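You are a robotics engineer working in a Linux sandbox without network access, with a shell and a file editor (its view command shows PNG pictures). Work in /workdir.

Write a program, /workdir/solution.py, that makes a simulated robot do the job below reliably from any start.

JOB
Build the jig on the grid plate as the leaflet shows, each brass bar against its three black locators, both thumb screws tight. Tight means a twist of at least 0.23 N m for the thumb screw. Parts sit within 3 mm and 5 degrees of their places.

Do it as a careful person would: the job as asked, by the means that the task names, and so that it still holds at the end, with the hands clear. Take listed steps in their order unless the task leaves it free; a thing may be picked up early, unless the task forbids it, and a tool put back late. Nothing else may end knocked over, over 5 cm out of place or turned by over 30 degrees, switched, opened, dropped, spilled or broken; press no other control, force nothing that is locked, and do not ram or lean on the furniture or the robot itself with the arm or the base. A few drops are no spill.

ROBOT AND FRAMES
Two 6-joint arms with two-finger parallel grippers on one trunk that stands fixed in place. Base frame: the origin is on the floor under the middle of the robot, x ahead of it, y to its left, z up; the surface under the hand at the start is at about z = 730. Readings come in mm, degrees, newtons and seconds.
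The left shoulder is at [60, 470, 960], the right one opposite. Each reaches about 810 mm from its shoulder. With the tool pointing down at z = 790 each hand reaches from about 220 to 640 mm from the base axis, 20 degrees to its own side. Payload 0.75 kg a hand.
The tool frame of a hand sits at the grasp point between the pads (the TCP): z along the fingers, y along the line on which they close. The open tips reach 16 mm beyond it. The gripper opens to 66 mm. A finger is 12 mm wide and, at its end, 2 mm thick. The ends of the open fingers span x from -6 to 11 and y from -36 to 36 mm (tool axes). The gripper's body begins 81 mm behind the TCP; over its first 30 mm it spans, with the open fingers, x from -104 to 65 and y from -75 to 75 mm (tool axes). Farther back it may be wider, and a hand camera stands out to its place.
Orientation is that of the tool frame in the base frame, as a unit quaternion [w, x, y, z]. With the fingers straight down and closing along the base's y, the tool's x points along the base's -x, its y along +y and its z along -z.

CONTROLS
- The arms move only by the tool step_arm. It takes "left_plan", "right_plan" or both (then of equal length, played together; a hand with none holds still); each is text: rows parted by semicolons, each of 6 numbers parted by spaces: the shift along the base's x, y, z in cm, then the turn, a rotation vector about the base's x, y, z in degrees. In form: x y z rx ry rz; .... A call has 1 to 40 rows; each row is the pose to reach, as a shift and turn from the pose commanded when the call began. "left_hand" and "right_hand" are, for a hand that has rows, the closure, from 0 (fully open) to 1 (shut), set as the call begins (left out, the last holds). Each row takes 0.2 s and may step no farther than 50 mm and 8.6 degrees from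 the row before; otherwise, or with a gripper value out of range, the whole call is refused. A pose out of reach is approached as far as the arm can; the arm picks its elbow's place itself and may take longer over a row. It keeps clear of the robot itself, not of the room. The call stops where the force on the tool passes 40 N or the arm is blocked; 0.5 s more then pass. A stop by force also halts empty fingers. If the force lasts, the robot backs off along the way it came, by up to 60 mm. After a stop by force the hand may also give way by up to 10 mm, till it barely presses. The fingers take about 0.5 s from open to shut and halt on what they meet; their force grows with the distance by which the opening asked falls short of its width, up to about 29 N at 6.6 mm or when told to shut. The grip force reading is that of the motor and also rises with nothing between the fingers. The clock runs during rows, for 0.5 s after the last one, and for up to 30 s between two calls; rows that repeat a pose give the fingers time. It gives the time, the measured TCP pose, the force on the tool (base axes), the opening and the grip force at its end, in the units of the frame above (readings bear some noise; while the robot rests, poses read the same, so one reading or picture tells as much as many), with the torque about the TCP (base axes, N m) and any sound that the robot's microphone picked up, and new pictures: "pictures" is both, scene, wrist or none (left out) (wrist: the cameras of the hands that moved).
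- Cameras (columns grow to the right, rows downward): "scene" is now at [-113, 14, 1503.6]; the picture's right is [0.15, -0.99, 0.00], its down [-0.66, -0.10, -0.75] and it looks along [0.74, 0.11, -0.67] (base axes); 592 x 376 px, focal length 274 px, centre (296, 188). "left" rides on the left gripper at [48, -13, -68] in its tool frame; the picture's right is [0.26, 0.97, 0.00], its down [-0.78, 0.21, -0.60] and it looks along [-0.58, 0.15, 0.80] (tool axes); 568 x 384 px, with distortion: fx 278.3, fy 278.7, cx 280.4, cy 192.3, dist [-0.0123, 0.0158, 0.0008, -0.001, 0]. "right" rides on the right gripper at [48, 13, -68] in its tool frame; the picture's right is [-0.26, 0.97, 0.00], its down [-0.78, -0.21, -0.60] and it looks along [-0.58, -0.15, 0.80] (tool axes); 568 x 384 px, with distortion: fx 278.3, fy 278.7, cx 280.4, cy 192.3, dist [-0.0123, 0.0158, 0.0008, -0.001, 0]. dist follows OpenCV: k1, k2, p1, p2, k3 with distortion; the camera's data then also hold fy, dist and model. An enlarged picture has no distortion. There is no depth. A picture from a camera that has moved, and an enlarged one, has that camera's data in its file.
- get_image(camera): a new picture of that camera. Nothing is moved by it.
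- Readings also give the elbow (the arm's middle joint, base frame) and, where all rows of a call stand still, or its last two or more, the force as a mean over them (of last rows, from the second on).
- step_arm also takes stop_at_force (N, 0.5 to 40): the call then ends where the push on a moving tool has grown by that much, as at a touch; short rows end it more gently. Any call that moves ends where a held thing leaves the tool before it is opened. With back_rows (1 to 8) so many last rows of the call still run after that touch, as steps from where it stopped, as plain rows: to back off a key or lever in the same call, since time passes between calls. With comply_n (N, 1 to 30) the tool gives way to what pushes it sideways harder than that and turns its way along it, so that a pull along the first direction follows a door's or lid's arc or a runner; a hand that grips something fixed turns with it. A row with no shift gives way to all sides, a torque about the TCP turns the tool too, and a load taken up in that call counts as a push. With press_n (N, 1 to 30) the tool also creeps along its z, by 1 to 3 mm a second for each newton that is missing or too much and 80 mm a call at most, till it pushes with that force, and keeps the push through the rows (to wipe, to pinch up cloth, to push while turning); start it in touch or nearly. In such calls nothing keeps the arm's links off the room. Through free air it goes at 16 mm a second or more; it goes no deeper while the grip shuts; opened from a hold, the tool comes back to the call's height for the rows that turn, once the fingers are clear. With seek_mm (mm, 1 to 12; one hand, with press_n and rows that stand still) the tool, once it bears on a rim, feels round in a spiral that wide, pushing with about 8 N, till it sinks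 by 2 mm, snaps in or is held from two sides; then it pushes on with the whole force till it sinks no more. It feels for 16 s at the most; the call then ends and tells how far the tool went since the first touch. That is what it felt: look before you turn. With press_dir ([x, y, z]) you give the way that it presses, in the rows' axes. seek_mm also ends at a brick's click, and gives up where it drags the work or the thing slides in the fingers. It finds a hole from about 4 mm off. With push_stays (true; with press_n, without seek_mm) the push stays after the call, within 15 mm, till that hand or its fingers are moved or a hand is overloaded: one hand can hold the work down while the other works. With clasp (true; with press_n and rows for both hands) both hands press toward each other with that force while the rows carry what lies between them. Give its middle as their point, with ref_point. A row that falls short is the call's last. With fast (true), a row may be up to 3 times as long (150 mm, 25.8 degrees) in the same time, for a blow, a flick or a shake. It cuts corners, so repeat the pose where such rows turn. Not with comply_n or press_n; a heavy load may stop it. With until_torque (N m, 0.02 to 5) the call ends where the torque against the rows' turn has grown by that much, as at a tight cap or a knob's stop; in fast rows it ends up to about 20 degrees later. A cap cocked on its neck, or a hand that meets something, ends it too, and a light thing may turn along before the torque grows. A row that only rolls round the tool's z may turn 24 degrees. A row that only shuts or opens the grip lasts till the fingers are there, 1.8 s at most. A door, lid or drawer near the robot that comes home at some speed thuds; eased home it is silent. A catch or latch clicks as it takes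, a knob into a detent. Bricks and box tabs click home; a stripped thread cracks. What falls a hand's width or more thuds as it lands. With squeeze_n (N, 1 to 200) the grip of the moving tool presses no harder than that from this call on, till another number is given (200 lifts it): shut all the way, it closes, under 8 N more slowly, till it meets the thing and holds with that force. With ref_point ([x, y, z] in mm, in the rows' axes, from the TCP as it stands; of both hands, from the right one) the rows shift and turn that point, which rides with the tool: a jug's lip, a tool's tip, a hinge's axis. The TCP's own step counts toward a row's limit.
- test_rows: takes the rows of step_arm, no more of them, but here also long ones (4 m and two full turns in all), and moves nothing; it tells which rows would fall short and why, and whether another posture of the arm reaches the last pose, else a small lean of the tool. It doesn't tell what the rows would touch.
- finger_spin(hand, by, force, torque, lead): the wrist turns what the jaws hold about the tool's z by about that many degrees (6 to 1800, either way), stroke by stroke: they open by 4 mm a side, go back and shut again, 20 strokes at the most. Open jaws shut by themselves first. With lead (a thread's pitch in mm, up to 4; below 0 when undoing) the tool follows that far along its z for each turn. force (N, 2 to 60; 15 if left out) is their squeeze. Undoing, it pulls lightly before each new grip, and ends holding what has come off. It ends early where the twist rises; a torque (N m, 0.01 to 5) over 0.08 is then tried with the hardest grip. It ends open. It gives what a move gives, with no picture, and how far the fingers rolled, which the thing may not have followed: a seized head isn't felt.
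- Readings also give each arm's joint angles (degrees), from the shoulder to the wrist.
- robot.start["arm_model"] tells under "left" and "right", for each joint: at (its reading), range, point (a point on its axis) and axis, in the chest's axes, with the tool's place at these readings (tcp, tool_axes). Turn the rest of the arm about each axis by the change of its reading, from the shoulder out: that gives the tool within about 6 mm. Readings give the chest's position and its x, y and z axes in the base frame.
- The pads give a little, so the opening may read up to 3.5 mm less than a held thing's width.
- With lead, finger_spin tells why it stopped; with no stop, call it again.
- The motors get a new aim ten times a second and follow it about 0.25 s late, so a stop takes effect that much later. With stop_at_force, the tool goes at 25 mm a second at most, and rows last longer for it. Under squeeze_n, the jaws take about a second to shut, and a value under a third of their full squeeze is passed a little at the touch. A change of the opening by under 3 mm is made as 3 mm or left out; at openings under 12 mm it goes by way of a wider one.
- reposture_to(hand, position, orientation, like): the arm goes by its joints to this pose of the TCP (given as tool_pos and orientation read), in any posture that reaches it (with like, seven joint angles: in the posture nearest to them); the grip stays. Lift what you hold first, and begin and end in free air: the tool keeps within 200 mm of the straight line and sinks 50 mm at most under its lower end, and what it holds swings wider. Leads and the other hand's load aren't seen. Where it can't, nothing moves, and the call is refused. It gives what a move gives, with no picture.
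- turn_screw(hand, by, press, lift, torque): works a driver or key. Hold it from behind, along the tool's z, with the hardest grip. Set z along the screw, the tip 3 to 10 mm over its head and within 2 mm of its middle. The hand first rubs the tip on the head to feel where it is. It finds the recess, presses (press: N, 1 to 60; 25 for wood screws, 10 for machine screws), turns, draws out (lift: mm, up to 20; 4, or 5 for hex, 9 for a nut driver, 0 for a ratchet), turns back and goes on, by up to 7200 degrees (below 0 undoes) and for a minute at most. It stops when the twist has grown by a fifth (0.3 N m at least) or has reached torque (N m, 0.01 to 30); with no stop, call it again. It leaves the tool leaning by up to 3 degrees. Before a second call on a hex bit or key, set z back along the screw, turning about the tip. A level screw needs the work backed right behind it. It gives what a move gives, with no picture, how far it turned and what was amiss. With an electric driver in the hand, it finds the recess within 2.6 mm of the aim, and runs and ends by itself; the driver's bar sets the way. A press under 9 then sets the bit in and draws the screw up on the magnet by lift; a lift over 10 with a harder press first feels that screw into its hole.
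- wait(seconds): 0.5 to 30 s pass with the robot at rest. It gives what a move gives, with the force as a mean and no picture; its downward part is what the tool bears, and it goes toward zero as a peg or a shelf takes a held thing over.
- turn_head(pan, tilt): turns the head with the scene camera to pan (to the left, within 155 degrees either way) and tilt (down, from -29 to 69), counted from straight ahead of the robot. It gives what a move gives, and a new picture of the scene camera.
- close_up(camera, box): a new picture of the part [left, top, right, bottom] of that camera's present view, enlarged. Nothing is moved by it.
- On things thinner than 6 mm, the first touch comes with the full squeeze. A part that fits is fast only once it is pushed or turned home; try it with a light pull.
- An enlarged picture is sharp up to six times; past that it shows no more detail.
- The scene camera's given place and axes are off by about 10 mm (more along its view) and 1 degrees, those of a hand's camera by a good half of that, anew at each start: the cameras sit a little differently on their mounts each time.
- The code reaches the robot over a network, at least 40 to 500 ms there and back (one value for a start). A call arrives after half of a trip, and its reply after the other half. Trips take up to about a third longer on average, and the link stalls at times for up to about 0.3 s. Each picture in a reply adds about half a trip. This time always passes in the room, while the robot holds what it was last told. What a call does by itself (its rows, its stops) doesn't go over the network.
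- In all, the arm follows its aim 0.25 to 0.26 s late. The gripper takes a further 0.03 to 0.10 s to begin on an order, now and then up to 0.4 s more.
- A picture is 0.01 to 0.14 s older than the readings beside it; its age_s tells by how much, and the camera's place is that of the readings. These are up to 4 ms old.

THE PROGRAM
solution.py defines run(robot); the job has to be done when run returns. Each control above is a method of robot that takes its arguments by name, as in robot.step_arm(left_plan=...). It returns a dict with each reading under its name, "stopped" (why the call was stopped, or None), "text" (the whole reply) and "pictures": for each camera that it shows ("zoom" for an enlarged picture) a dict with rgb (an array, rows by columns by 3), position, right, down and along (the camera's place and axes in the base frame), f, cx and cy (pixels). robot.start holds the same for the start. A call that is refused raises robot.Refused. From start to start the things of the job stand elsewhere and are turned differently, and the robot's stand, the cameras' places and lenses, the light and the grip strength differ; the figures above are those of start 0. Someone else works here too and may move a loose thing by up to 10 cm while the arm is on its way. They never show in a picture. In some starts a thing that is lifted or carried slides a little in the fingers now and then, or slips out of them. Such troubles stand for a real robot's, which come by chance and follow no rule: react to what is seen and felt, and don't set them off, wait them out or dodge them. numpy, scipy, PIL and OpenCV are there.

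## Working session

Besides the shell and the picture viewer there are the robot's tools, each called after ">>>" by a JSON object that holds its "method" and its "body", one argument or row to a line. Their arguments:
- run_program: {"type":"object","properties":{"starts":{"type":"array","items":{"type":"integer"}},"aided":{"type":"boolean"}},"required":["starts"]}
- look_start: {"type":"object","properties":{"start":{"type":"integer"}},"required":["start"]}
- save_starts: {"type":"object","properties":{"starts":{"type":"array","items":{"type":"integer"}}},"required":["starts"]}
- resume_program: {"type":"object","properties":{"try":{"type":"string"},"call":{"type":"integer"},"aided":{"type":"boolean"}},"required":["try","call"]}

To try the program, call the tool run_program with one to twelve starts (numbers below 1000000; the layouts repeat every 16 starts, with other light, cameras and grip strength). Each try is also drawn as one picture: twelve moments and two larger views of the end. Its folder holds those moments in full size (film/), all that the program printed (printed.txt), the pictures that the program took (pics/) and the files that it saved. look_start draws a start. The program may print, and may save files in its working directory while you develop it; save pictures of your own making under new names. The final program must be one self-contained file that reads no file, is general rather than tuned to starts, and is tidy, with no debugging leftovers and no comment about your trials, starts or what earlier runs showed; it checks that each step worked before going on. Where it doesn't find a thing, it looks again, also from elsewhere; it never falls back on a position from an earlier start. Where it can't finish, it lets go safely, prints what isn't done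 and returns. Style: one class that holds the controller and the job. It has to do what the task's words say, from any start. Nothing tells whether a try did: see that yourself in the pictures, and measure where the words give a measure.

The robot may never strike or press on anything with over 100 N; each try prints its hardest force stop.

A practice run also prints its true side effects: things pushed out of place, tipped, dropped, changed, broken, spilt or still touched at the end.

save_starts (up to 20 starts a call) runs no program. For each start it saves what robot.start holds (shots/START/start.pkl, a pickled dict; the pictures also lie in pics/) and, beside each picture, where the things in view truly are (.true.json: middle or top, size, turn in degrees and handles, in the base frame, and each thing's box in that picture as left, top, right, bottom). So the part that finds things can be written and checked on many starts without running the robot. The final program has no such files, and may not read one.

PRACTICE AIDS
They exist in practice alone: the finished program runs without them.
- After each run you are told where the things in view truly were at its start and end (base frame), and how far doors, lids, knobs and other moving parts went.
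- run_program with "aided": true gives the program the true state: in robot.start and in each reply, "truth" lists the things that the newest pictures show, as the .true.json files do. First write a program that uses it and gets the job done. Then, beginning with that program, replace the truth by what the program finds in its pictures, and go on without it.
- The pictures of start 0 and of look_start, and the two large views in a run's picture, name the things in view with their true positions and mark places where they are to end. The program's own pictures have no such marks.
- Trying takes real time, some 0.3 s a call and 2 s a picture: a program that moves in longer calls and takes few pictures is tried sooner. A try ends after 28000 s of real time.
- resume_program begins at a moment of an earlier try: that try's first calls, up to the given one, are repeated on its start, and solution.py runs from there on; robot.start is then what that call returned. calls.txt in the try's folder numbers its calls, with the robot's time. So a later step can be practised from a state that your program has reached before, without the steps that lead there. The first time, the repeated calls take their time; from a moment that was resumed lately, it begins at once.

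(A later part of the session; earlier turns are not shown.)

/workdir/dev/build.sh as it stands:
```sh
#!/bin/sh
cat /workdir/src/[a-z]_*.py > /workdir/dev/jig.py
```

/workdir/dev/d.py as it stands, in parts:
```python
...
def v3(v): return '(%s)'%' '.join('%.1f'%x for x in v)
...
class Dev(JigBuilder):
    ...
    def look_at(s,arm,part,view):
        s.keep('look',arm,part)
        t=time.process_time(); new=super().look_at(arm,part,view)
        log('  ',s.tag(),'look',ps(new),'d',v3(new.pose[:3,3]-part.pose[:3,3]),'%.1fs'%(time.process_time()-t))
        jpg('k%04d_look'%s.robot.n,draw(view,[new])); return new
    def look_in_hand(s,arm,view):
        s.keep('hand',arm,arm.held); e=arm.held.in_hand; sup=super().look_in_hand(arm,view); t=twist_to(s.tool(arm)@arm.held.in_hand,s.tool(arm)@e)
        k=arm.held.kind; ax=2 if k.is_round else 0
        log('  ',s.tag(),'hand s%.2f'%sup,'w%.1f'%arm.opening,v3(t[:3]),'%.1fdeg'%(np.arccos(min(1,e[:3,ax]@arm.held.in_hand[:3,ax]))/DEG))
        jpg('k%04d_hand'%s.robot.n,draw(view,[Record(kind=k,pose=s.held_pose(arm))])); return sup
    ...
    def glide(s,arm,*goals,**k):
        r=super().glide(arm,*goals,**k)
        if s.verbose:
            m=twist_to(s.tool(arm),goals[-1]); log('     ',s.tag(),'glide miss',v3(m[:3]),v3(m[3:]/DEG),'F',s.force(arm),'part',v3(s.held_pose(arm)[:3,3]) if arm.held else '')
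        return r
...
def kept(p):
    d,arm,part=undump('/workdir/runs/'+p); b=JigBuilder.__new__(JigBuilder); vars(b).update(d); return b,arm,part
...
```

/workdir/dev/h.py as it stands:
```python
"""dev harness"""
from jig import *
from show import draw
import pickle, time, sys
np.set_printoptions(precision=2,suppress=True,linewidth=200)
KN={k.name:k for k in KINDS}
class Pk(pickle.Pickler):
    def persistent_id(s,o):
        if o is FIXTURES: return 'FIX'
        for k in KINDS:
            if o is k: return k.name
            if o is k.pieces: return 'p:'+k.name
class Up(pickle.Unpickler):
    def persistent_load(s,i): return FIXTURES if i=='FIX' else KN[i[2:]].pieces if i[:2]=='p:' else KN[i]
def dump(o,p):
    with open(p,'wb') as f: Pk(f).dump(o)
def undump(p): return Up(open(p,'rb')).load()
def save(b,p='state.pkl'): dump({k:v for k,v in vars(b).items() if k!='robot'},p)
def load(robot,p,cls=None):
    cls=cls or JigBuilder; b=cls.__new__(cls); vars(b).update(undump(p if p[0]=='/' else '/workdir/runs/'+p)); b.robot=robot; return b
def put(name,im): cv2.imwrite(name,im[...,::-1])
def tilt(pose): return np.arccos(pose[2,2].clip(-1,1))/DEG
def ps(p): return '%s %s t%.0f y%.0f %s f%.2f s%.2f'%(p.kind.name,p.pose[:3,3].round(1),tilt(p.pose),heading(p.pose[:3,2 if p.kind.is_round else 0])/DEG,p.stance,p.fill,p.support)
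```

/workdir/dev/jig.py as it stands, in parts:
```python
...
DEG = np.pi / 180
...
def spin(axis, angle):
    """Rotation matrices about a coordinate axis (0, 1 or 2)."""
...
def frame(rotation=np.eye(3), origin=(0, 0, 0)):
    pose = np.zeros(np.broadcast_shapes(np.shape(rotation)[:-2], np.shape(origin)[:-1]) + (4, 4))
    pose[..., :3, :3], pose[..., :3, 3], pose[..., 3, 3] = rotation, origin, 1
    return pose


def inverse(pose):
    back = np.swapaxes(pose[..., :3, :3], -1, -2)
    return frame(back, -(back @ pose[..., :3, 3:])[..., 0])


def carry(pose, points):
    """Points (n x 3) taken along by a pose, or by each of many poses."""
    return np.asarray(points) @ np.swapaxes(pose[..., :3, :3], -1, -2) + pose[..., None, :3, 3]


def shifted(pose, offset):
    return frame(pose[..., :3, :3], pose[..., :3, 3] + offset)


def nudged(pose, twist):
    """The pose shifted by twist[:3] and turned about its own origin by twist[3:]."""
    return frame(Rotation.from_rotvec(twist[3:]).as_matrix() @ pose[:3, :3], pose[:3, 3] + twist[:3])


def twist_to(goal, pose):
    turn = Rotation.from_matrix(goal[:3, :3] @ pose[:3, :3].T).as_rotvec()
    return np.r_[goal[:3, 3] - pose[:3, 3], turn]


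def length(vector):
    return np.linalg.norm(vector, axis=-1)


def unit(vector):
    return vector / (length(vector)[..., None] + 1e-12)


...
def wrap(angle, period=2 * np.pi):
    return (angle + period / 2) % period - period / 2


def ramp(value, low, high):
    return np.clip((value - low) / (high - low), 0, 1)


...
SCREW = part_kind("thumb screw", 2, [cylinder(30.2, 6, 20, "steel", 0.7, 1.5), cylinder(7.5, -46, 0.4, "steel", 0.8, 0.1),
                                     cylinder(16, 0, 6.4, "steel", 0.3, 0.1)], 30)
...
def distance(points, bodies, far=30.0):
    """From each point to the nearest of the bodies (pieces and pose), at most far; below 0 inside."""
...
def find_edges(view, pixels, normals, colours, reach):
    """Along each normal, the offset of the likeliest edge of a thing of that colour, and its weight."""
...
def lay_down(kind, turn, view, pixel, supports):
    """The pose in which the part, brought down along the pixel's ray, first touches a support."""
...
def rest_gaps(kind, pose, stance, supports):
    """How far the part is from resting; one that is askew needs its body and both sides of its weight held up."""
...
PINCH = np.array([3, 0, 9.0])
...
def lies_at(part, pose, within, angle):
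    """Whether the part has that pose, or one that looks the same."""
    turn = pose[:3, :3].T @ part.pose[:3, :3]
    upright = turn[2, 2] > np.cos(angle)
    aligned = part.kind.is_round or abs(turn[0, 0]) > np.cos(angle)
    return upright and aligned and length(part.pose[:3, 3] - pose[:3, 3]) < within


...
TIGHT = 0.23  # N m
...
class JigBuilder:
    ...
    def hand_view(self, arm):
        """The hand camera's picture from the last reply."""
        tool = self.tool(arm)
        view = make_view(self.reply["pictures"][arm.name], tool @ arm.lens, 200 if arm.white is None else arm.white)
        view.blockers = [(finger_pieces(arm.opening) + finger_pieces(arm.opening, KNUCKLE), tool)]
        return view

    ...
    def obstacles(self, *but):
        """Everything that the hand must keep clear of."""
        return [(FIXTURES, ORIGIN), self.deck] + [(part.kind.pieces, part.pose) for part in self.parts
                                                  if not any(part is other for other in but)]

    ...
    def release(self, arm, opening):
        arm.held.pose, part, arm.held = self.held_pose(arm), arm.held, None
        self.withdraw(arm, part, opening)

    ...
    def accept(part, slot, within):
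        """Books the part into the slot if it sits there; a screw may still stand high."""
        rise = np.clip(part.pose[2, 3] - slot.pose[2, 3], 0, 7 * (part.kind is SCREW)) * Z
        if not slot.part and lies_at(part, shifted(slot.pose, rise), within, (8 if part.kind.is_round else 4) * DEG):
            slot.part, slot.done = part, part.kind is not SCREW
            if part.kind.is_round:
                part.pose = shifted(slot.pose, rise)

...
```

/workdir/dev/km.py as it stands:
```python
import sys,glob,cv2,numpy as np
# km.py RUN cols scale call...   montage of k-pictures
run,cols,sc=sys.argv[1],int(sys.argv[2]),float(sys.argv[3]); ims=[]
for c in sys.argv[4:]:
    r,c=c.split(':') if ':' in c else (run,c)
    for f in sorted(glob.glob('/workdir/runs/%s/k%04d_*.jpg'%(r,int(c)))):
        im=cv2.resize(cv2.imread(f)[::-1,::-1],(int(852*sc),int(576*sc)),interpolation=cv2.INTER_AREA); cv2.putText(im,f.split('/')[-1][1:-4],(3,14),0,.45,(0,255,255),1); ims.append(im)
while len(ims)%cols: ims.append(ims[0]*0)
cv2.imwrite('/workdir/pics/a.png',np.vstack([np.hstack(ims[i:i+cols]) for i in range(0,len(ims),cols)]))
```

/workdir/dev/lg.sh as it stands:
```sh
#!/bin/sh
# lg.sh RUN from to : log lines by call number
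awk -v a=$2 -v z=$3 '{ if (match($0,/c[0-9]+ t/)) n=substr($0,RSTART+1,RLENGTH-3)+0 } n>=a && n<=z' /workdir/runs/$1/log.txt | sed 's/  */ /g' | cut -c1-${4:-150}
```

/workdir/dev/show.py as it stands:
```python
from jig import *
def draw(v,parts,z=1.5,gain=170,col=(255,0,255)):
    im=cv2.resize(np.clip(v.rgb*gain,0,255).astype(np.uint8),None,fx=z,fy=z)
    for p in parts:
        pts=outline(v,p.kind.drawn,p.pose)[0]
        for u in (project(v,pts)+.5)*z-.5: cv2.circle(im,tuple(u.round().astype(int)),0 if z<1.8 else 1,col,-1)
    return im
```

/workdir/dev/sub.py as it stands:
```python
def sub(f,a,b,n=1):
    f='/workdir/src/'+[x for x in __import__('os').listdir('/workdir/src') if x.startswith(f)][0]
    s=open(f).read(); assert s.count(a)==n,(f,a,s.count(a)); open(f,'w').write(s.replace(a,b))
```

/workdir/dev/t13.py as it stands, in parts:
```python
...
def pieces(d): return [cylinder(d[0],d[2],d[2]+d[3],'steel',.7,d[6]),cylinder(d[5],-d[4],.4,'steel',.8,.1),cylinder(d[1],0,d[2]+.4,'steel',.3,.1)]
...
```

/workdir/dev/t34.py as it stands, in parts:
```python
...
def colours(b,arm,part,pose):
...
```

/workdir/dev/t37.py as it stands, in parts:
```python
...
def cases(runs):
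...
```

```bash
cd /workdir/dev; cat > e1.py <<'E'
from sub import sub
sub('c','''# Middle and half width of the hue, and the saturation below which it counts for nothing.
PAINTS = {"blue": (223, 12, 0.45), "green": (131, 28, 0.25), "red": (0, 9, 0.42), "orange": (23, 8, 0.56),
          "brass": (44, 9, 0.5)}
''','''# Middle and half width of the hue, and the saturation below which it counts for nothing. Brass mirrors its surroundings.
PAINTS = {"blue": [(223, 12, 0.45)], "green": [(131, 28, 0.25)], "red": [(0, 9, 0.42)], "orange": [(23, 8, 0.56)],
          "brass": [(44, 9, 0.5), (57, 8, 0.22)]}
''')
sub('c','''    middle, width, least = PAINTS[colour]
    return ramp(abs(wrap(hue - middle, 360)), width + 5, width) * ramp(saturation, least, least + 0.12)
''','''    return np.max([ramp(abs(wrap(hue - middle, 360)), width + 5, width) * ramp(saturation, least, least + 0.12)
                   for middle, width, least in PAINTS[colour]], 0)
''')
sub('c','''rows.append(np.c_[pull, np.cross(points - pose[:3, 3], pull)])''','''rows.append(np.c_[pull, np.cross(points - pose[:3, 3], pull), np.ones(len(pull))])''')
sub('c','''        bend = np.transpose([(prior(nudged(pose, step)) - strain) / step.sum() for step in np.diag(sizes)])
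        damping = np.diag([1 / 15] * 3 + [1 / 0.3] * 3) ** 2
        step = np.zeros(6)
''','''        bend = np.transpose([(prior(nudged(pose, step)) - strain) / step.sum() for step in np.diag(sizes)] + [0 * strain])
        damping = np.diag([1 / 15] * 3 + [1 / 0.3] * 3 + [1 / EDGE_BIAS]) ** 2
        step = np.zeros(7)
''')
sub('c','''        pose = nudged(pose, step)
        support''','''        pose = nudged(pose, step[:6])
        support''')
sub('c','''def fit_shape(''','''EDGE_BIAS = 0.35  # pixels by which blur and glare may move all edges of an outline inward or outward


def fit_shape(''')
E
python e1.py; sh build.sh; export OMP_NUM_THREADS=1
cat > t38.py <<'E'
from t37 import *
import jig
C=[(n,[(b,a,a.held.in_hand.copy(),b.hand_view(a)) for b,a in seq],t,s,p) for n,seq,t,s,p in cases(['026_start0','026_start10','026_start3','026_start5','027_start1','027_start4','027_start9','027_start15'])]
def look(self,arm,view,sig,rot):
        part, tool = arm.held, self.tool(arm)
        along = 2 if part.kind.is_round else 0
        expected = part.in_hand
        view=Record(**vars(view)); view.blockers = view.blockers + self.obstacles(part)
        def prior(pose):
            local = inverse(tool) @ pose
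            middle = carry(local, [part.kind.middle])[0]
            d=carry(pose,[part.kind.middle])[0]-carry(start,[part.kind.middle])[0]
            ray=unit(carry(start,[part.kind.middle])[0]-view.pose[:3,3])
            drift = twist_to(pose, start) / ([5] * 3 + [rot * DEG] * 3)
            return np.r_[middle[1] / 0.7, local[1, along] / (2 * DEG), drift, d@ray/sig]
        best = (0.0, tool @ expected)
        for pivot in np.array([0, 15, -15, 35, -35, 60, -60, 85, -85]) * DEG:
            start = tool @ frame(spin(1, pivot), PINCH) @ frame(origin=-PINCH) @ expected
            pose, support = fit_shape(part.kind.drawn, start, [view], prior, (14, 9, 6, 4, 3, 2))
            best = max(best, (support - 0.12 * bool(pivot), pose), key=itemgetter(0))
            if best[0] > 0.5: break
        part.in_hand = inverse(tool) @ best[1]
        return best[0]
for bias,sig,rot in eval(sys.argv[1]):
  jig.EDGE_BIAS=bias; E=[]
  for name,seq,tool,slot,part in C:
    h=seq[0][2]
    for b,arm,_,v in seq[:2]:
        arm.held.in_hand=h; look(b,arm,v,sig,rot); h=arm.held.in_hand
    cam=tool@arm.lens; ray=unit(slot.pose[:3,3]+part.kind.middle-cam[:3,3]); u=unit(ray*[1,1,0]); w=np.cross(Z,u)
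    E.append([(carry(tool@h,[[0,0,-6]])[0]-slot.pose[:3,3]+6*Z)@a for a in(u,w,Z)])
  E=np.array(E); print(bias,sig,rot,len(E),'mean',E.mean(0),'rms',np.sqrt((E**2).mean(0)),'sd',E.std(0),'mad',np.median(abs(E),0),'n>1.5',(length(E[:,:2])>1.5).sum(),'max',np.sort(length(E[:,:2]))[-4:],flush=True)
E
(python t38.py "[(.001,99,10),(.35,99,10),(.35,2,10),(.35,1,10),(.35,.5,10)]" > o1 &  python t38.py "[(.001,1,10),(.001,.4,10),(1,1,10),(.35,1,3),(.15,1,10)]" > o2; wait); cat o1 o2
```

```text
0.001 99 10 98 mean [0.63 0.05 0.24] rms [0.92 0.37 0.48] sd [0.67 0.37 0.41] mad [0.51 0.22 0.26] n>1.5 9 max [2.16 2.4  2.74 4.6 ]
0.35 99 10 98 mean [0.47 0.04 0.29] rms [0.83 0.37 0.54] sd [0.68 0.37 0.45] mad [0.39 0.21 0.34] n>1.5 6 max [2.31 2.34 2.75 4.48]
0.35 2 10 98 mean [0.35 0.04 0.41] rms [0.74 0.37 0.65] sd [0.65 0.37 0.5 ] mad [0.35 0.21 0.32] n>1.5 7 max [2.14 2.29 2.78 2.79]
0.35 1 10 98 mean [0.23 0.02 0.48] rms [1.07 0.49 0.82] sd [1.05 0.49 0.67] mad [0.42 0.21 0.34] n>1.5 5 max [2.21 2.85 2.98 8.21]
0.35 0.5 10 98 mean [0.14 0.02 0.54] rms [1.26 0.5  0.94] sd [1.25 0.5  0.77] mad [0.47 0.21 0.37] n>1.5 12 max [2.96 3.02 3.11 8.9 ]
0.001 1 10 98 mean [0.37 0.01 0.42] rms [1.1  0.49 0.78] sd [1.04 0.49 0.66] mad [0.49 0.22 0.29] n>1.5 8 max [2.38 2.78 2.79 7.86]
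0.001 0.4 10 98 mean [0.2  0.01 0.55] rms [1.32 0.5  1.  ] sd [1.31 0.5  0.83] mad [0.55 0.21 0.36] n>1.5 13 max [3.   3.11 3.73 8.97]
1 1 10 98 mean [-0.05  0.02  0.64] rms [1.18 0.5  0.96] sd [1.18 0.5  0.72] mad [0.41 0.2  0.5 ] n>1.5 11 max [2.13 2.97 3.14 9.22]
0.35 1 3 98 mean [0.27 0.02 0.49] rms [1.26 0.52 1.  ] sd [1.23 0.52 0.88] mad [0.44 0.2  0.34] n>1.5 6 max [ 2.61  2.83  2.98 10.28]
0.15 1 10 98 mean [0.35 0.01 0.43] rms [1.09 0.49 0.78] sd [1.03 0.49 0.66] mad [0.47 0.21 0.27] n>1.5 7 max [2.33 2.8  2.81 7.89]
```

```bash
cd /workdir; grep -h "entered after" runs/027_*/log.txt runs/026_*/log.txt | awk '{print $NF}' | sort -n | uniq -c; sh dev/lg.sh 027_start15 355 372; sh dev/lg.sh 027_start9 228 290 | tail -8
```

```text
      4 2
      7 3
      9 4
      5 5
     26 6
      2 9
      2 10
      2 16
      1 19
      1 31
      1 44
 c358 t789 hand s0.61 w18.7 (-1.6 -0.2 0.4) 1.1deg
 c359 t792 hand s0.63 w18.7 (4.7 4.9 -3.8) 3.0deg
 c365 t801 entered after 6
 c370 t810 look heel post [ 2.9 -117.5 -0.6] t1 y-145 seated f0.85 s0.83 d (0.0 -1.0 -0.7) 0.6s
c370 t810 FAILED the heel post does not sit in its place
 c240 t563 hand s0.72 w17.0 (-0.6 -0.3 0.2) 0.4deg
 c245 t572 hand s0.40 w17.0 (0.7 0.7 0.7) 0.3deg
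 c255 t588 hand s0.40 w17.0 (0.1 0.1 0.4) 0.5deg
 c266 t606 hand s0.39 w17.0 (0.2 0.2 0.1) 0.4deg
 c278 t625 hand s0.48 w17.0 (0.1 0.1 -1.2) 0.6deg
 c284 t635 entered after 44
 c288 t643 look red pin [62.3 3.4 0.4] t2 y-131 seated f0.74 s0.78 d (0.1 0.9 0.1) 0.5s
c288 t643 FAILED the red pin does not sit in its place
```

```bash
cd /workdir; sh dev/lg.sh 027_start15 345 380; python dev/km.py 027_start15 3 .55 358 359 370
```

```text
 c345 t756 hand s0.86 w18.7 (0.2 0.2 -2.4) 1.3deg
 c348 t761 entered after 3
 c352 t768 look heel post [ 0.1 119.5 -0.3] t0 y32 seated f0.74 s0.92 d (-0.5 -0.0 -0.2) 0.6s
c352 t768 FILL heel post (0.0 -120.0 0.0)
 plan right c0.0 tilt35 az72 op38 direct 1.3s
 c354 t779 look heel post [-129.3 6.6 -19.8] t0 y20 level f0.68 s0.72 d (0.3 2.1 0.2) 0.6s
 plan right c1.0 tilt40 az66 op38 direct 1.3s
 c358 t789 hand s0.61 w18.7 (-1.6 -0.2 0.4) 1.1deg
 c359 t792 hand s0.63 w18.7 (4.7 4.9 -3.8) 3.0deg
 c365 t801 entered after 6
 c370 t810 look heel post [ 2.9 -117.5 -0.6] t1 y-145 seated f0.85 s0.83 d (0.0 -1.0 -0.7) 0.6s
c370 t810 FAILED the heel post does not sit in its place
c379 t818 survey 5.7s 20
c379 t818 FILL brass bar (-4.0 60.0 12.0)
 plan left c0.4 tilt35 az-0 op50 direct 0.2s
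 c380 t830 look brass bar [103.4 209.3 -20.8] t1 y1 level f0.85 s0.84 d (-2.7 -1.4 -0.9) 0.3s
 plan left c1.8 tilt39 az1 op50 direct 0.2s
```

View /workdir/pics/a.png

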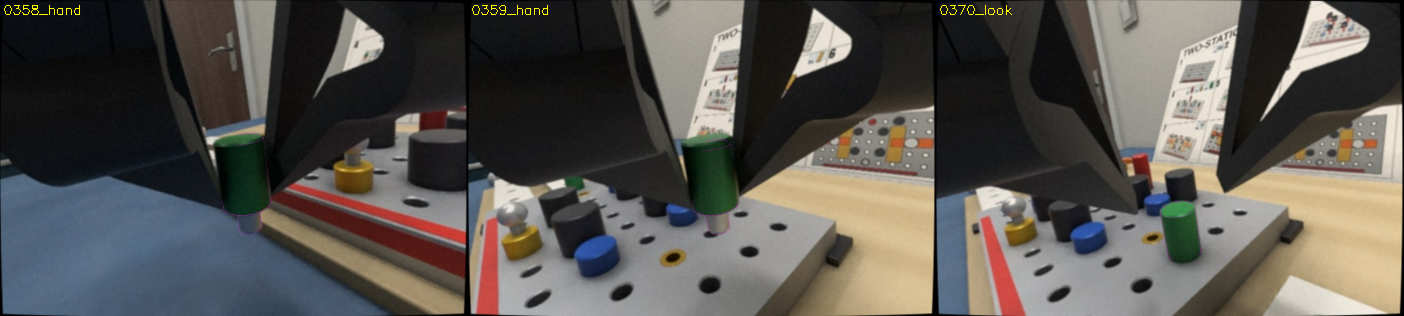

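```bash
cd /workdir/dev; cat > e1.py <<'E'
from sub import sub
sub('o','''        expected = part.in_hand
        view.blockers = view.blockers + self.obstacles(part)
''','''        expected = part.in_hand
        ray = unit(carry(tool @ expected, [part.kind.middle])[0] - view.pose[:3, 3])
        view.blockers = view.blockers + self.obstacles(part)
''')
sub('o','''            return np.r_[middle[1] / 0.7, local[1, along] / (2 * DEG), drift]
''','''            deeper = carry(pose - start, [part.kind.middle])[0] @ ray
            return np.r_[middle[1] / 0.7, local[1, along] / (2 * DEG), drift, deeper / 2]
''')
sub('o','''        """Lowers the held part, turned as in that pose, till its tip is in the hole with that mouth."""
        part = arm.held
        inward = unit((arm.mount[:3, 3] - mouth) * [1, 1, 0])
        tip = part.kind.foot * Z
        for attempt in range(14):
            offset = 0.7 * inward + spin(2, 2.4 * attempt) @ X * 0.6 * np.sqrt(max(attempt - 2, 0))
''','''        """Lowers the held part, turned as in that pose, till its tip is in the hole with that mouth.

        It feels for the hole mostly along the camera's ray, which is the way in which the picture tells least.
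        """
        part = arm.held
        inward = unit((arm.mount[:3, 3] - mouth) * [1, 1, 0])
        ray = unit((mouth - (self.tool(arm) @ arm.lens)[:3, 3]) * [1, 1, 0])
        tip = part.kind.foot * Z
        for attempt, (along, across) in enumerate(self.PROBES):
            offset = 0.7 * inward + along * ray + across * np.cross(Z, ray)
''')
sub('m','''    LEARNING =''','''    PROBES = 1.3 * np.array([(0, 0), (0, 0), (1, 0), (-1, 0), (2, 0), (0, 1), (0, -1), (1, 1), (1, -1), (3, 0),
                             (-1, 1), (-1, -1), (-2, 0), (2, 1), (2, -1)])
    LEARNING =''')
sub('o','''        while np.sum(twists - np.median(idle) >= TIGHT) < 2:''','''        while np.sum(twists - np.median(idle) >= 1.2 * TIGHT) < 2:''')
sub('o','''till it is down and two strokes have met the twist for tight."""''','''till it is down and two strokes have met more than the twist for tight."""''')
sub('o','''        self.glide(arm, tool, hold=1, learn=False)
        self.release(arm, opening)

    def lay_bar''','''        self.glide(arm, tool, hold=1, learn=False)
        part = arm.held
        self.release(arm, opening)
        part.pose = slot.pose

    def lay_bar''')
sub('q','''                self.accept(part, slot, 2.4)''','''                self.accept(part, slot)''')
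sub('q','''            self.accept(part, slot, 3.0)''','''            self.accept(part, slot)''')
sub('q','''    def accept(part, slot, within):
        """Books the part into the slot if it sits there; a screw may still stand high."""
        rise = np.clip(part.pose[2, 3] - slot.pose[2, 3], 0, 7 * (part.kind is SCREW)) * Z
        if not slot.part and lies_at(part, shifted(slot.pose, rise), within, (8 if part.kind.is_round else 4) * DEG):
''','''    def accept(part, slot):
        """Books the part into the slot if it sits there; a hole centres a round one, and a screw may still stand high."""
        rise = np.clip(part.pose[2, 3] - slot.pose[2, 3], 0, 7 * (part.kind is SCREW)) * Z
        within, angle = (4.5, 8 * DEG) if part.kind.is_round else (2.6, 4 * DEG)
        if not slot.part and lies_at(part, shifted(slot.pose, rise), within, angle):
''')
E
python e1.py; sh build.sh; export OMP_NUM_THREADS=1
cat > t39.py <<'E'
from d import *
import glob
# regression of looks: t39.py glob [kind]
R=[]
for f in sorted(glob.glob('/workdir/runs/%s/k*_[lh][oa]*.pkl'%sys.argv[1])):
    b,arm,part=kept(f[14:])
    if len(sys.argv)>2 and part.kind.name!=sys.argv[2]: continue
    v=b.hand_view(arm)
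    if 'hand' in f:
        s=b.look_in_hand(arm,v); R.append((1,s))
        if s<.42: print(f[18:-4],part.kind.name,'s%.2f'%s)
    else:
        n=b.look_at(arm,part,v); R.append((n.fill,n.support))
        if n.fill<.35 or n.support<.5 or length(n.pose[:3,3]-part.pose[:3,3])>9: print(f[18:-4],ps(n),v3(n.pose[:3,3]-part.pose[:3,3]))
R=np.array(R); print(len(R),np.percentile(R,[2,10,50],0))
E
(python t39.py '027_*' > o1 & python t39.py '026_*' > o2; wait); cat o1 o2
```

```text
start1/k0051_look pad [30.3 59.9  0.5] t0 y-6 seated f0.32 s0.82 (-0.1 0.4 -0.0)
start1/k0084_look pad [-30.4  59.6  -0.1] t0 y-110 seated f0.29 s0.72 (-0.4 0.1 0.1)
start1/k0100_look pad [-29.7 -60.    0.5] t0 y93 seated f0.31 s0.82 (-0.0 -0.3 -0.0)
start1/k0153_look locator [-186.    -6.7  -18.4] t90 y90 askew f0.58 s0.54 (-0.8 -19.2 0.8)
start1/k0154_look locator [-185.6   14.9  -18.1] t91 y-90 askew f0.75 s0.76 (0.4 21.5 0.4)
start15/k0053_look pad [30.5 60.   0.2] t0 y-54 seated f0.33 s0.81 (0.0 0.2 0.1)
start15/k0074_look pad [ 30.4 -60.   -0.4] t0 y162 seated f0.31 s0.81 (-0.2 -0.2 -0.1)
start15/k0091_look pad [-29.7  59.3  -0.1] t0 y117 seated f0.27 s0.67 (0.0 0.1 0.1)
start15/k0099_hand pad s0.34
start15/k0122_look pad [-29.2 -59.7  -0.6] t0 y-146 seated f0.21 s0.80 (-0.0 0.2 0.1)
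start15/k0398_look brass bar [ 152.3 -252.2  -19.8] t0 y2 level f0.61 s0.49 (-0.2 0.4 0.2)
start15/k0406_hand brass bar s0.41
start15/k0453_look brass bar [-184.1 -252.7  -32. ] t2 y-30 level f0.67 s0.48 (-0.6 -1.4 -0.6)
start15/k0463_look brass bar [-185.  -251.8  -31.6] t2 y-30 level f0.63 s0.42 (-1.3 -0.6 -0.3)
start4/k0053_look pad [30.2 59.9  0.4] t0 y6 seated f0.26 s0.81 (-0.3 0.0 0.1)
start4/k0070_look pad [ 30.3 -59.6   0.5] t0 y22 seated f0.31 s0.80 (0.2 0.1 -0.3)
start4/k0115_look pad [-29.8 -59.8   0.5] t0 y-24 seated f0.25 s0.79 (-0.3 -0.0 -0.4)
start4/k0155_look locator [-33.3 242.9  -7.7] t14 y2 askew f0.83 s0.86 (-15.2 -3.9 -10.6)
start4/k0243_hand red pin s0.42
start4/k0282_look datum ball [-59.9  -0.1   0.2] t0 y58 seated f0.32 s0.70 (-0.7 0.3 0.4)
start4/k0363_look strap [131.1 412.4 -27.6] t0 y0 level f0.90 s0.47 (1.8 2.8 -2.1)
start4/k0440_look thumb screw [-46.  402.3 -16.6] t89 y121 askew f0.53 s0.43 (13.3 7.9 -16.6)
start9/k0054_look pad [30.  60.2  0.1] t0 y11 seated f0.28 s0.79 (-0.4 0.3 0.1)
start9/k0085_look pad [-30.4  59.6   0.2] t0 y-101 seated f0.23 s0.72 (-0.5 -0.2 0.1)
start9/k0104_look pad [-29.7 -59.4  -0. ] t0 y-124 seated f0.25 s0.56 (-0.3 -0.2 -0.4)
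start9/k0255_hand red pin s0.38
start9/k0266_hand red pin s0.40
start9/k0358_look brass bar [125.1 147.1 -20. ] t0 y78 level f0.91 s0.87 (21.9 4.6 -19.9)
337 [[0.29 0.43]
 [0.61 0.57]
 [1.   0.75]]
start0/k0053_look pad [30.1 59.8  0.4] t0 y-19 seated f0.29 s0.80 (0.1 -0.0 0.3)
start0/k0071_look pad [ 30.  -59.8   0.3] t0 y25 seated f0.30 s0.81 (-0.5 -0.3 0.1)
start0/k0094_look pad [-29.9  59.9  -0.1] t0 y22 seated f0.25 s0.72 (-0.1 0.2 -0.1)
start0/k0318_look brass bar [144.1 193.   -3.2] t92 y15 askew f0.48 s0.17 (38.5 -17.3 17.0)
start0/k0328_look brass bar [158.6 195.7 -20. ] t0 y2 level f0.51 s0.49 (-1.9 -0.4 0.1)
start3/k0051_look pad [30.1 60.1  0.3] t0 y2 seated f0.31 s0.80 (-0.2 0.5 0.1)
start3/k0067_look pad [ 30.3 -59.7   0.5] t0 y13 seated f0.35 s0.82 (-0.3 0.1 0.3)
start3/k0246_look red pin [-165.1 -174.1  -22.6] t91 y110 askew f-0.24 s0.13 (-15.7 5.5 -2.6)
start3/k0537_look strap [27.7 76.  27. ] t0 y112 level f0.00 s0.00 (28.0 -14.1 -0.3)
start3/k0559_look strap [-0.2 90.8 27.8] t0 y90 level f0.19 s0.73 (0.0 0.6 0.5)
start3/k0679_look strap [ -0.2 -90.2  28.1] t0 y92 level f0.24 s0.89 (-0.1 -0.9 0.4)
start5/k0050_look pad [29.9 59.9  0.3] t0 y-37 seated f0.26 s0.80 (-0.2 0.0 0.1)
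start5/k0066_look pad [ 30.3 -59.8   0.5] t0 y113 seated f0.33 s0.82 (-0.4 -0.1 -0.0)
start5/k0095_look pad [-30.2 -60.2   0.1] t0 y-146 seated f0.33 s0.82 (-0.4 0.0 -0.2)
start5/k0326_look strap [34.  76.9 27. ] t0 y112 level f0.00 s0.00 (32.8 -12.2 -0.4)
start5/k0347_look strap [ 0.7 90.6 28.1] t0 y90 level f0.34 s0.64 (-0.5 1.4 0.8)
283 [[0.26 0.49]
 [0.59 0.61]
 [0.95 0.78]]
```

```bash
cd /workdir/dev; cat t11.py; export OMP_NUM_THREADS=1; time python t11.py 2>&1 | tail -40
```

```text
from show import *
import pickle,time,sys
np.set_printoptions(precision=1,suppress=True,linewidth=200)
S=pickle.load(open('scenes.pkl','rb')); ims=[]
K={'pad':PAD,'locator':LOCATOR,'post':POST,'bar':BAR,'strap':STRAP}
for s in map(int,sys.argv[1:]):
    v,T=S[s]; sup=[(FIXTURES,ORIGIN)]; v.blockers=sup; t=time.time()
    P=find_parts(v,[(k,k.count) for k in KINDS],[],sup)
    txt='%d n=%d %.1fs'%(s,len(P),time.time()-t)
    for t in T:
        k=K.get(t.kind)
        if k is None or not in_picture(v,project(v,t.c),12): continue
        c=[(length(carry(p.pose,[[0,0,(k.skin[:,2].max()+k.foot)/2]])[0]-t.c),p) for p in P if p.kind is k]
        if not c: txt+=' | MISS %s'%t.kind; continue
        d,p=min(c,key=lambda x:x[0]); tilt=np.arccos(p.pose[2,2].clip(-1,1))/DEG
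        if d>3 or abs(tilt-t.tilt)>8 or p.fill<.5: txt+=' | %s %s d%.0f tilt %d/%d f%.2f s%.2f'%(t.kind,t.c[:2],d,tilt,t.tilt,p.fill,p.support)
    txt+=' ||'+''.join(' %s %s %d f%.2f s%.2f;'%(p.kind.name[-4:],p.pose[:3,3].round().astype(int),np.arccos(p.pose[2,2].clip(-1,1))/DEG,p.fill,p.support) for p in P if p.kind is SCREW or (p.kind is BALL or p.kind is RED_PIN) and p.fill<.5)
    print(txt,flush=True); ims.append(draw(v,P,1.5)[30:600,:1680])
cv2.imwrite('../pics/a.png',np.vstack(ims[:3])[...,::-1])
Traceback (most recent call last):
  File "/workdir/dev/t11.py", line 19, in <module>
    cv2.imwrite('../pics/a.png',np.vstack(ims[:3])[...,::-1])
                                ~~~~~~~~~^^^^^^^^^
ValueError: need at least one array to concatenate
real	0m0.464s
user	0m0.342s
sys	0m0.094s
```

```bash
cd /workdir/dev; export OMP_NUM_THREADS=1; (python t11.py 0 1 2 3 4 5 6 7 > b1 & python t11.py 8 9 10 11 12 13 14 15 > b2; wait); cat b1 b2 | cut -c1-260
cat > e1.py <<'E'
from sub import sub
sub('d','''def lay_down(kind, turn, view, pixel, supports):
    """The pose in which the part, brought down along the pixel's ray, first touches a support."""
''','''def lay_down(kind, turn, stance, view, pixel, supports):
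    """The pose in which the part, brought down along the pixel's ray, comes to rest on the supports."""
''')
sub('d','''    gaps = distance(carry(poses, kind.skin[::2]), supports, 2.0).min(1)
    free = np.flatnonzero(gaps[:np.argmax(np.r_[gaps < -3.5, True])] > -0.7)
    return poses[free[-1] if len(free) else 0]
''','''    gaps = distance(carry(poses, kind.skin[::2]), supports, 2.0).min(1)
    free = np.flatnonzero(gaps > -0.7)
    touches = [index for index, after in zip(free, np.r_[free[1:], len(gaps)])
               if after == len(gaps) or gaps[index:after].min() < -3.5] or [0]
    return poses[min(touches, key=lambda index: rest_gaps(kind, poses[index], stance, supports).max() + 0.3 * index)]
''')
sub('d','''lay_down(kind, turn, coarse, place, supports)''','''lay_down(kind, turn, stance, coarse, place, supports)''')
sub('d','''    """How far the part is from resting; one that is askew needs its body and both sides of its weight held up."""
    points = carry(pose, kind.skin)
    gaps = distance(points, supports, 12.0)
    if stance != "askew":
        return gaps.min(keepdims=True)
    side = (points - carry(pose, [kind.balance])) @ unit(pose[:3, 2] * [1, 1, 0])
    return np.array([gaps[:len(kind.pieces[0].skin)].min(), (gaps + np.maximum(side, 0)).min(),
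                     (gaps + np.maximum(-side, 0)).min()])
''','''    """How far the part is from resting; unless it stands on an end, its body and both sides of its weight are held up."""
    points = carry(pose, kind.skin)
    gaps = distance(points, supports, 12.0)
    if stance != "askew" and kind.is_round:
        return gaps.min(keepdims=True)
    side = (points - carry(pose, [kind.balance])) @ unit(pose[:3, 2 if stance == "askew" else 0] * [1, 1, 0])
    return np.array([gaps[:len(kind.pieces[0].skin)].min(), (gaps + np.maximum(side, 0)).min(),
                     (gaps + np.maximum(-side, 0)).min()])
''')
sub('c','''    """Along each normal, the offset of the likeliest edge of a thing of that colour, and its weight."""''','''    """Along each normal, the offset of the likeliest edge of a thing of that colour, its weight and its clearness."""''')
sub('c','''    weight = ramp(contrast, 0.004, 0.012) * contrast / (contrast + 0.015) * (0.1 + 0.9 * inside) * (1 - 0.5 * outside)
    before, after = np.roll(slope, 1, 1), np.roll(slope, -1, 1)
    weight *= (slope >= before) & (slope > after) & (abs(steps) <= reach)
''','''    before, after = np.roll(slope, 1, 1), np.roll(slope, -1, 1)
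    clearness = ramp(contrast, 0.004, 0.012) * contrast / (contrast + 0.015)
    clearness *= (slope >= before) & (slope > after) & (abs(steps) <= reach)
    weight = clearness * (0.1 + 0.9 * inside) * (1 - 0.5 * outside)
''')
sub('c','''weight[rows, best]

''','''weight[rows, best], clearness[rows, best]

''')
sub('c','''        rows, offsets, weights = [], [], []
''','''        found = []
''')
sub('c','''                offset, weight = find_edges(view, pixels, normals, colours[owner], reach)
''','')
sub('c','''                rows.append(np.c_[pull, np.cross(points - pose[:3, 3], pull), np.ones(len(pull))])
                offsets.append(offset)
                weights.append(weight)
        if not rows:
            return pose, 0.0
        rows, offsets, weights = map(np.concatenate, (rows, offsets, weights))
''','''                found.append((np.c_[pull, np.cross(points - pose[:3, 3], pull), np.ones(len(pull))],
                              *find_edges(view, pixels, normals, colours[owner], reach)))
        if not found:
            return pose, 0.0
        rows, offsets, weights, clearness = map(np.concatenate, zip(*found))
''')
sub('c','''        support = np.mean(np.minimum(2.5 * weights, 1) * np.exp(-(offsets - rows @ step) ** 2))
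''','''        met = np.exp(-(offsets - rows @ step) ** 2)
        support = max(np.mean(met * np.minimum(2.5 * weights, 1)), np.mean(met * np.minimum(2.5 * clearness, 1)) - 0.25)
''')
sub('o','''        if seen.fill < 0.15 or seen.support < 0.35:''','''        if seen.support < (0.35 if seen.fill > 0.15 else 0.6):''')
E
python e1.py; sh build.sh;  (python t11.py 0 1 2 3 4 5 6 7 > a1 & python t11.py 8 9 10 11 12 13 14 15 > a2; wait); echo; cat a1 a2 | cut -c1-260
```

```text
0 n=20 4.6s || crew [ -57 -331    7] 74 f0.62 s0.46; crew [-131  309  -17] 91 f0.39 s0.62;
1 n=20 4.9s | locator [-28. 189.] d4 tilt 16/14 f0.73 s0.64 | locator [-175.  216.] d1 tilt 179/180 f0.49 s0.84 || crew [ -64 -429  -19] 77 f0.49 s0.76; crew [-94 396  -5] 90 f0.50 s0.80;
2 n=20 4.8s | locator [-32. 241.] d10 tilt 84/14 f0.88 s0.73 || crew [ -28 -422  -19] 77 f0.50 s0.81; crew [-111  340  -16] 92 f0.25 s0.61;
3 n=20 4.8s | locator [-32. 331.] d10 tilt 77/16 f0.89 s0.67 || crew [ -32 -390   -6] 83 f0.63 s0.75; crew [-123  355  -17] 90 f0.62 s0.36;
4 n=20 4.5s | locator [-32. 243.] d10 tilt 83/15 f0.84 s0.74 | strap [128. 412.] d9 tilt 0/31 f0.82 s0.47 || crew [  12 -459  -19] 77 f0.65 s0.57; crew [-59 395   0] 83 f0.43 s0.50;
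5 n=20 5.7s || crew [   1 -370   26] 0 f0.66 s0.84; crew [-153  375  -17] 91 f0.24 s0.58;
6 n=20 4.4s || crew [-106 -412  -17] 87 f0.74 s0.70; crew [-31 394   7] 87 f0.43 s0.66;
7 n=20 4.4s || crew [  1 370  27] 0 f0.62 s0.86; crew [  36 -394   -9] 64 f0.58 s0.50;
8 n=20 5.0s || crew [   2 -370   27] 0 f0.70 s0.84; crew [-38 464 -17] 87 f0.57 s0.62;
9 n=19 5.2s | strap [  41. -399.] d755 tilt 0/0 f0.81 s0.86 || crew [  2 370  27] 0 f0.64 s0.84; crew [ -35 -488  -19] 77 f0.65 s0.57;
10 n=20 4.4s | locator [ -32. -304.] d10 tilt 84/14 f0.86 s0.68 || crew [ -4 458 -19] 77 f0.59 s0.84; crew [   2 -370   27] 0 f0.64 s0.87;
11 n=20 4.2s || crew [-35 481 -18] 77 f0.75 s0.70; crew [   1 -370   26] 0 f0.64 s0.88;
12 n=20 4.8s | locator [  1. 190.] d1 tilt 0/0 f0.44 s0.91 || crew [-117  423  -16] 92 f0.72 s0.64; crew [   1 -370   26] 0 f0.61 s0.87;
13 n=20 4.6s | locator [  1. 190.] d1 tilt 0/0 f0.50 s0.85 | locator [ -32. -203.] d3 tilt 0/16 f0.86 s0.73 || crew [-118  488  -18] 77 f0.67 s0.71; crew [-131 -491  -18] 77 f0.78 s0.60;
14 n=20 5.0s | locator [-110.  297.] d1 tilt 95/96 f0.49 s0.63 || crew [-115  389  -17] 90 f0.74 s0.66; crew [ -61 -355    7] 72 f0.64 s0.35;
15 n=20 4.4s || crew [ -34 -403  -16] 91 f0.70 s0.67; crew [-70 471 -19] 77 f0.44 s0.62;

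0 n=20 4.4s || crew [ -57 -331    7] 74 f0.62 s0.46; crew [-131  309  -17] 91 f0.39 s0.62;
1 n=20 4.8s | locator [-28. 189.] d4 tilt 16/14 f0.73 s0.64 | locator [-175.  216.] d1 tilt 179/180 f0.49 s0.84 || crew [ -64 -429  -19] 77 f0.49 s0.76; crew [-94 396  -5] 90 f0.50 s0.80;
2 n=20 4.8s || crew [ -28 -422  -19] 77 f0.50 s0.81; crew [-111  340  -16] 92 f0.25 s0.61;
3 n=20 4.7s || crew [ -32 -390   -6] 83 f0.63 s0.75; crew [-123  355  -17] 90 f0.62 s0.36;
4 n=20 4.5s | locator [-32. 243.] d10 tilt 83/15 f0.84 s0.74 | strap [128. 412.] d9 tilt 0/31 f0.83 s0.47 || crew [  12 -459  -19] 77 f0.65 s0.57; crew [-59 395   0] 83 f0.43 s0.50;
5 n=20 5.7s || crew [   1 -370   26] 0 f0.66 s0.84; crew [-153  375  -17] 91 f0.24 s0.58;
6 n=20 4.5s || crew [-106 -412  -17] 87 f0.74 s0.70; crew [-31 394   7] 87 f0.43 s0.66;
7 n=20 4.5s || crew [  1 370  27] 0 f0.62 s0.86; crew [  36 -394   -9] 64 f0.58 s0.50;
8 n=20 4.8s || crew [   2 -370   27] 0 f0.70 s0.84; crew [-38 464 -17] 87 f0.57 s0.62;
9 n=19 5.1s | strap [  41. -399.] d756 tilt 0/0 f0.82 s0.87 || crew [  2 370  27] 0 f0.64 s0.84; crew [ -35 -488  -19] 77 f0.65 s0.57;
10 n=20 4.4s || crew [ -4 458 -19] 77 f0.59 s0.84; crew [   2 -370   27] 0 f0.64 s0.87;
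11 n=20 4.3s || crew [-35 481 -18] 77 f0.75 s0.70; crew [   1 -370   26] 0 f0.64 s0.88;
12 n=20 4.9s | locator [  1. 190.] d1 tilt 0/0 f0.44 s0.91 || crew [-117  423  -16] 92 f0.72 s0.64; crew [   1 -370   26] 0 f0.61 s0.87;
13 n=20 4.6s || crew [-118  488  -18] 77 f0.67 s0.71; crew [-131 -491  -18] 77 f0.78 s0.60;
14 n=20 5.2s | locator [-110.  297.] d1 tilt 95/96 f0.49 s0.63 || crew [-115  389  -17] 90 f0.74 s0.66; crew [ -61 -355    7] 72 f0.64 s0.35;
15 n=20 4.4s || crew [ -34 -403  -16] 91 f0.70 s0.67; crew [-70 471 -19] 77 f0.44 s0.62;
```

```bash
cd /workdir; grep -n "survey\|strap" runs/027_start9/log.txt | sed 's/  */ /g' | head -30; cd dev; python t11.py 9; python - <<'E'
import cv2
im=cv2.imread('/workdir/pics/a.png'); print(im.shape)
E
```

```text
3:c35 t77 survey 6.5s 20
6: strap [ 80.7 355.3 -20. ] t0 y-4 askew f0.84 s0.86
7: strap [ 13.1 -386. 14. ] t34 y88 askew f0.33 s0.46
56:c111 t254 survey 5.8s 20
57: strap [ 14.3 -384.7 12.8] t34 y83 askew f0.34 s0.49
107:c233 t534 survey 5.1s 20
121:c297 t651 survey 4.9s 20
146:c357 t788 survey 4.5s 20
155:c368 t816 survey 4.0s 20
161:c378 t836 survey 4.1s 20
175:c402 t893 survey 3.4s 20
182:c412 t913 survey 3.6s 20
189:c422 t933 survey 3.5s 20
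196:c432 t953 survey 3.8s 20
9 n=19 5.0s | strap [  41. -399.] d756 tilt 0/0 f0.82 s0.87 || crew [  2 370  27] 0 f0.64 s0.84; crew [ -35 -488  -19] 77 f0.65 s0.57;
(534, 1671, 3)
```

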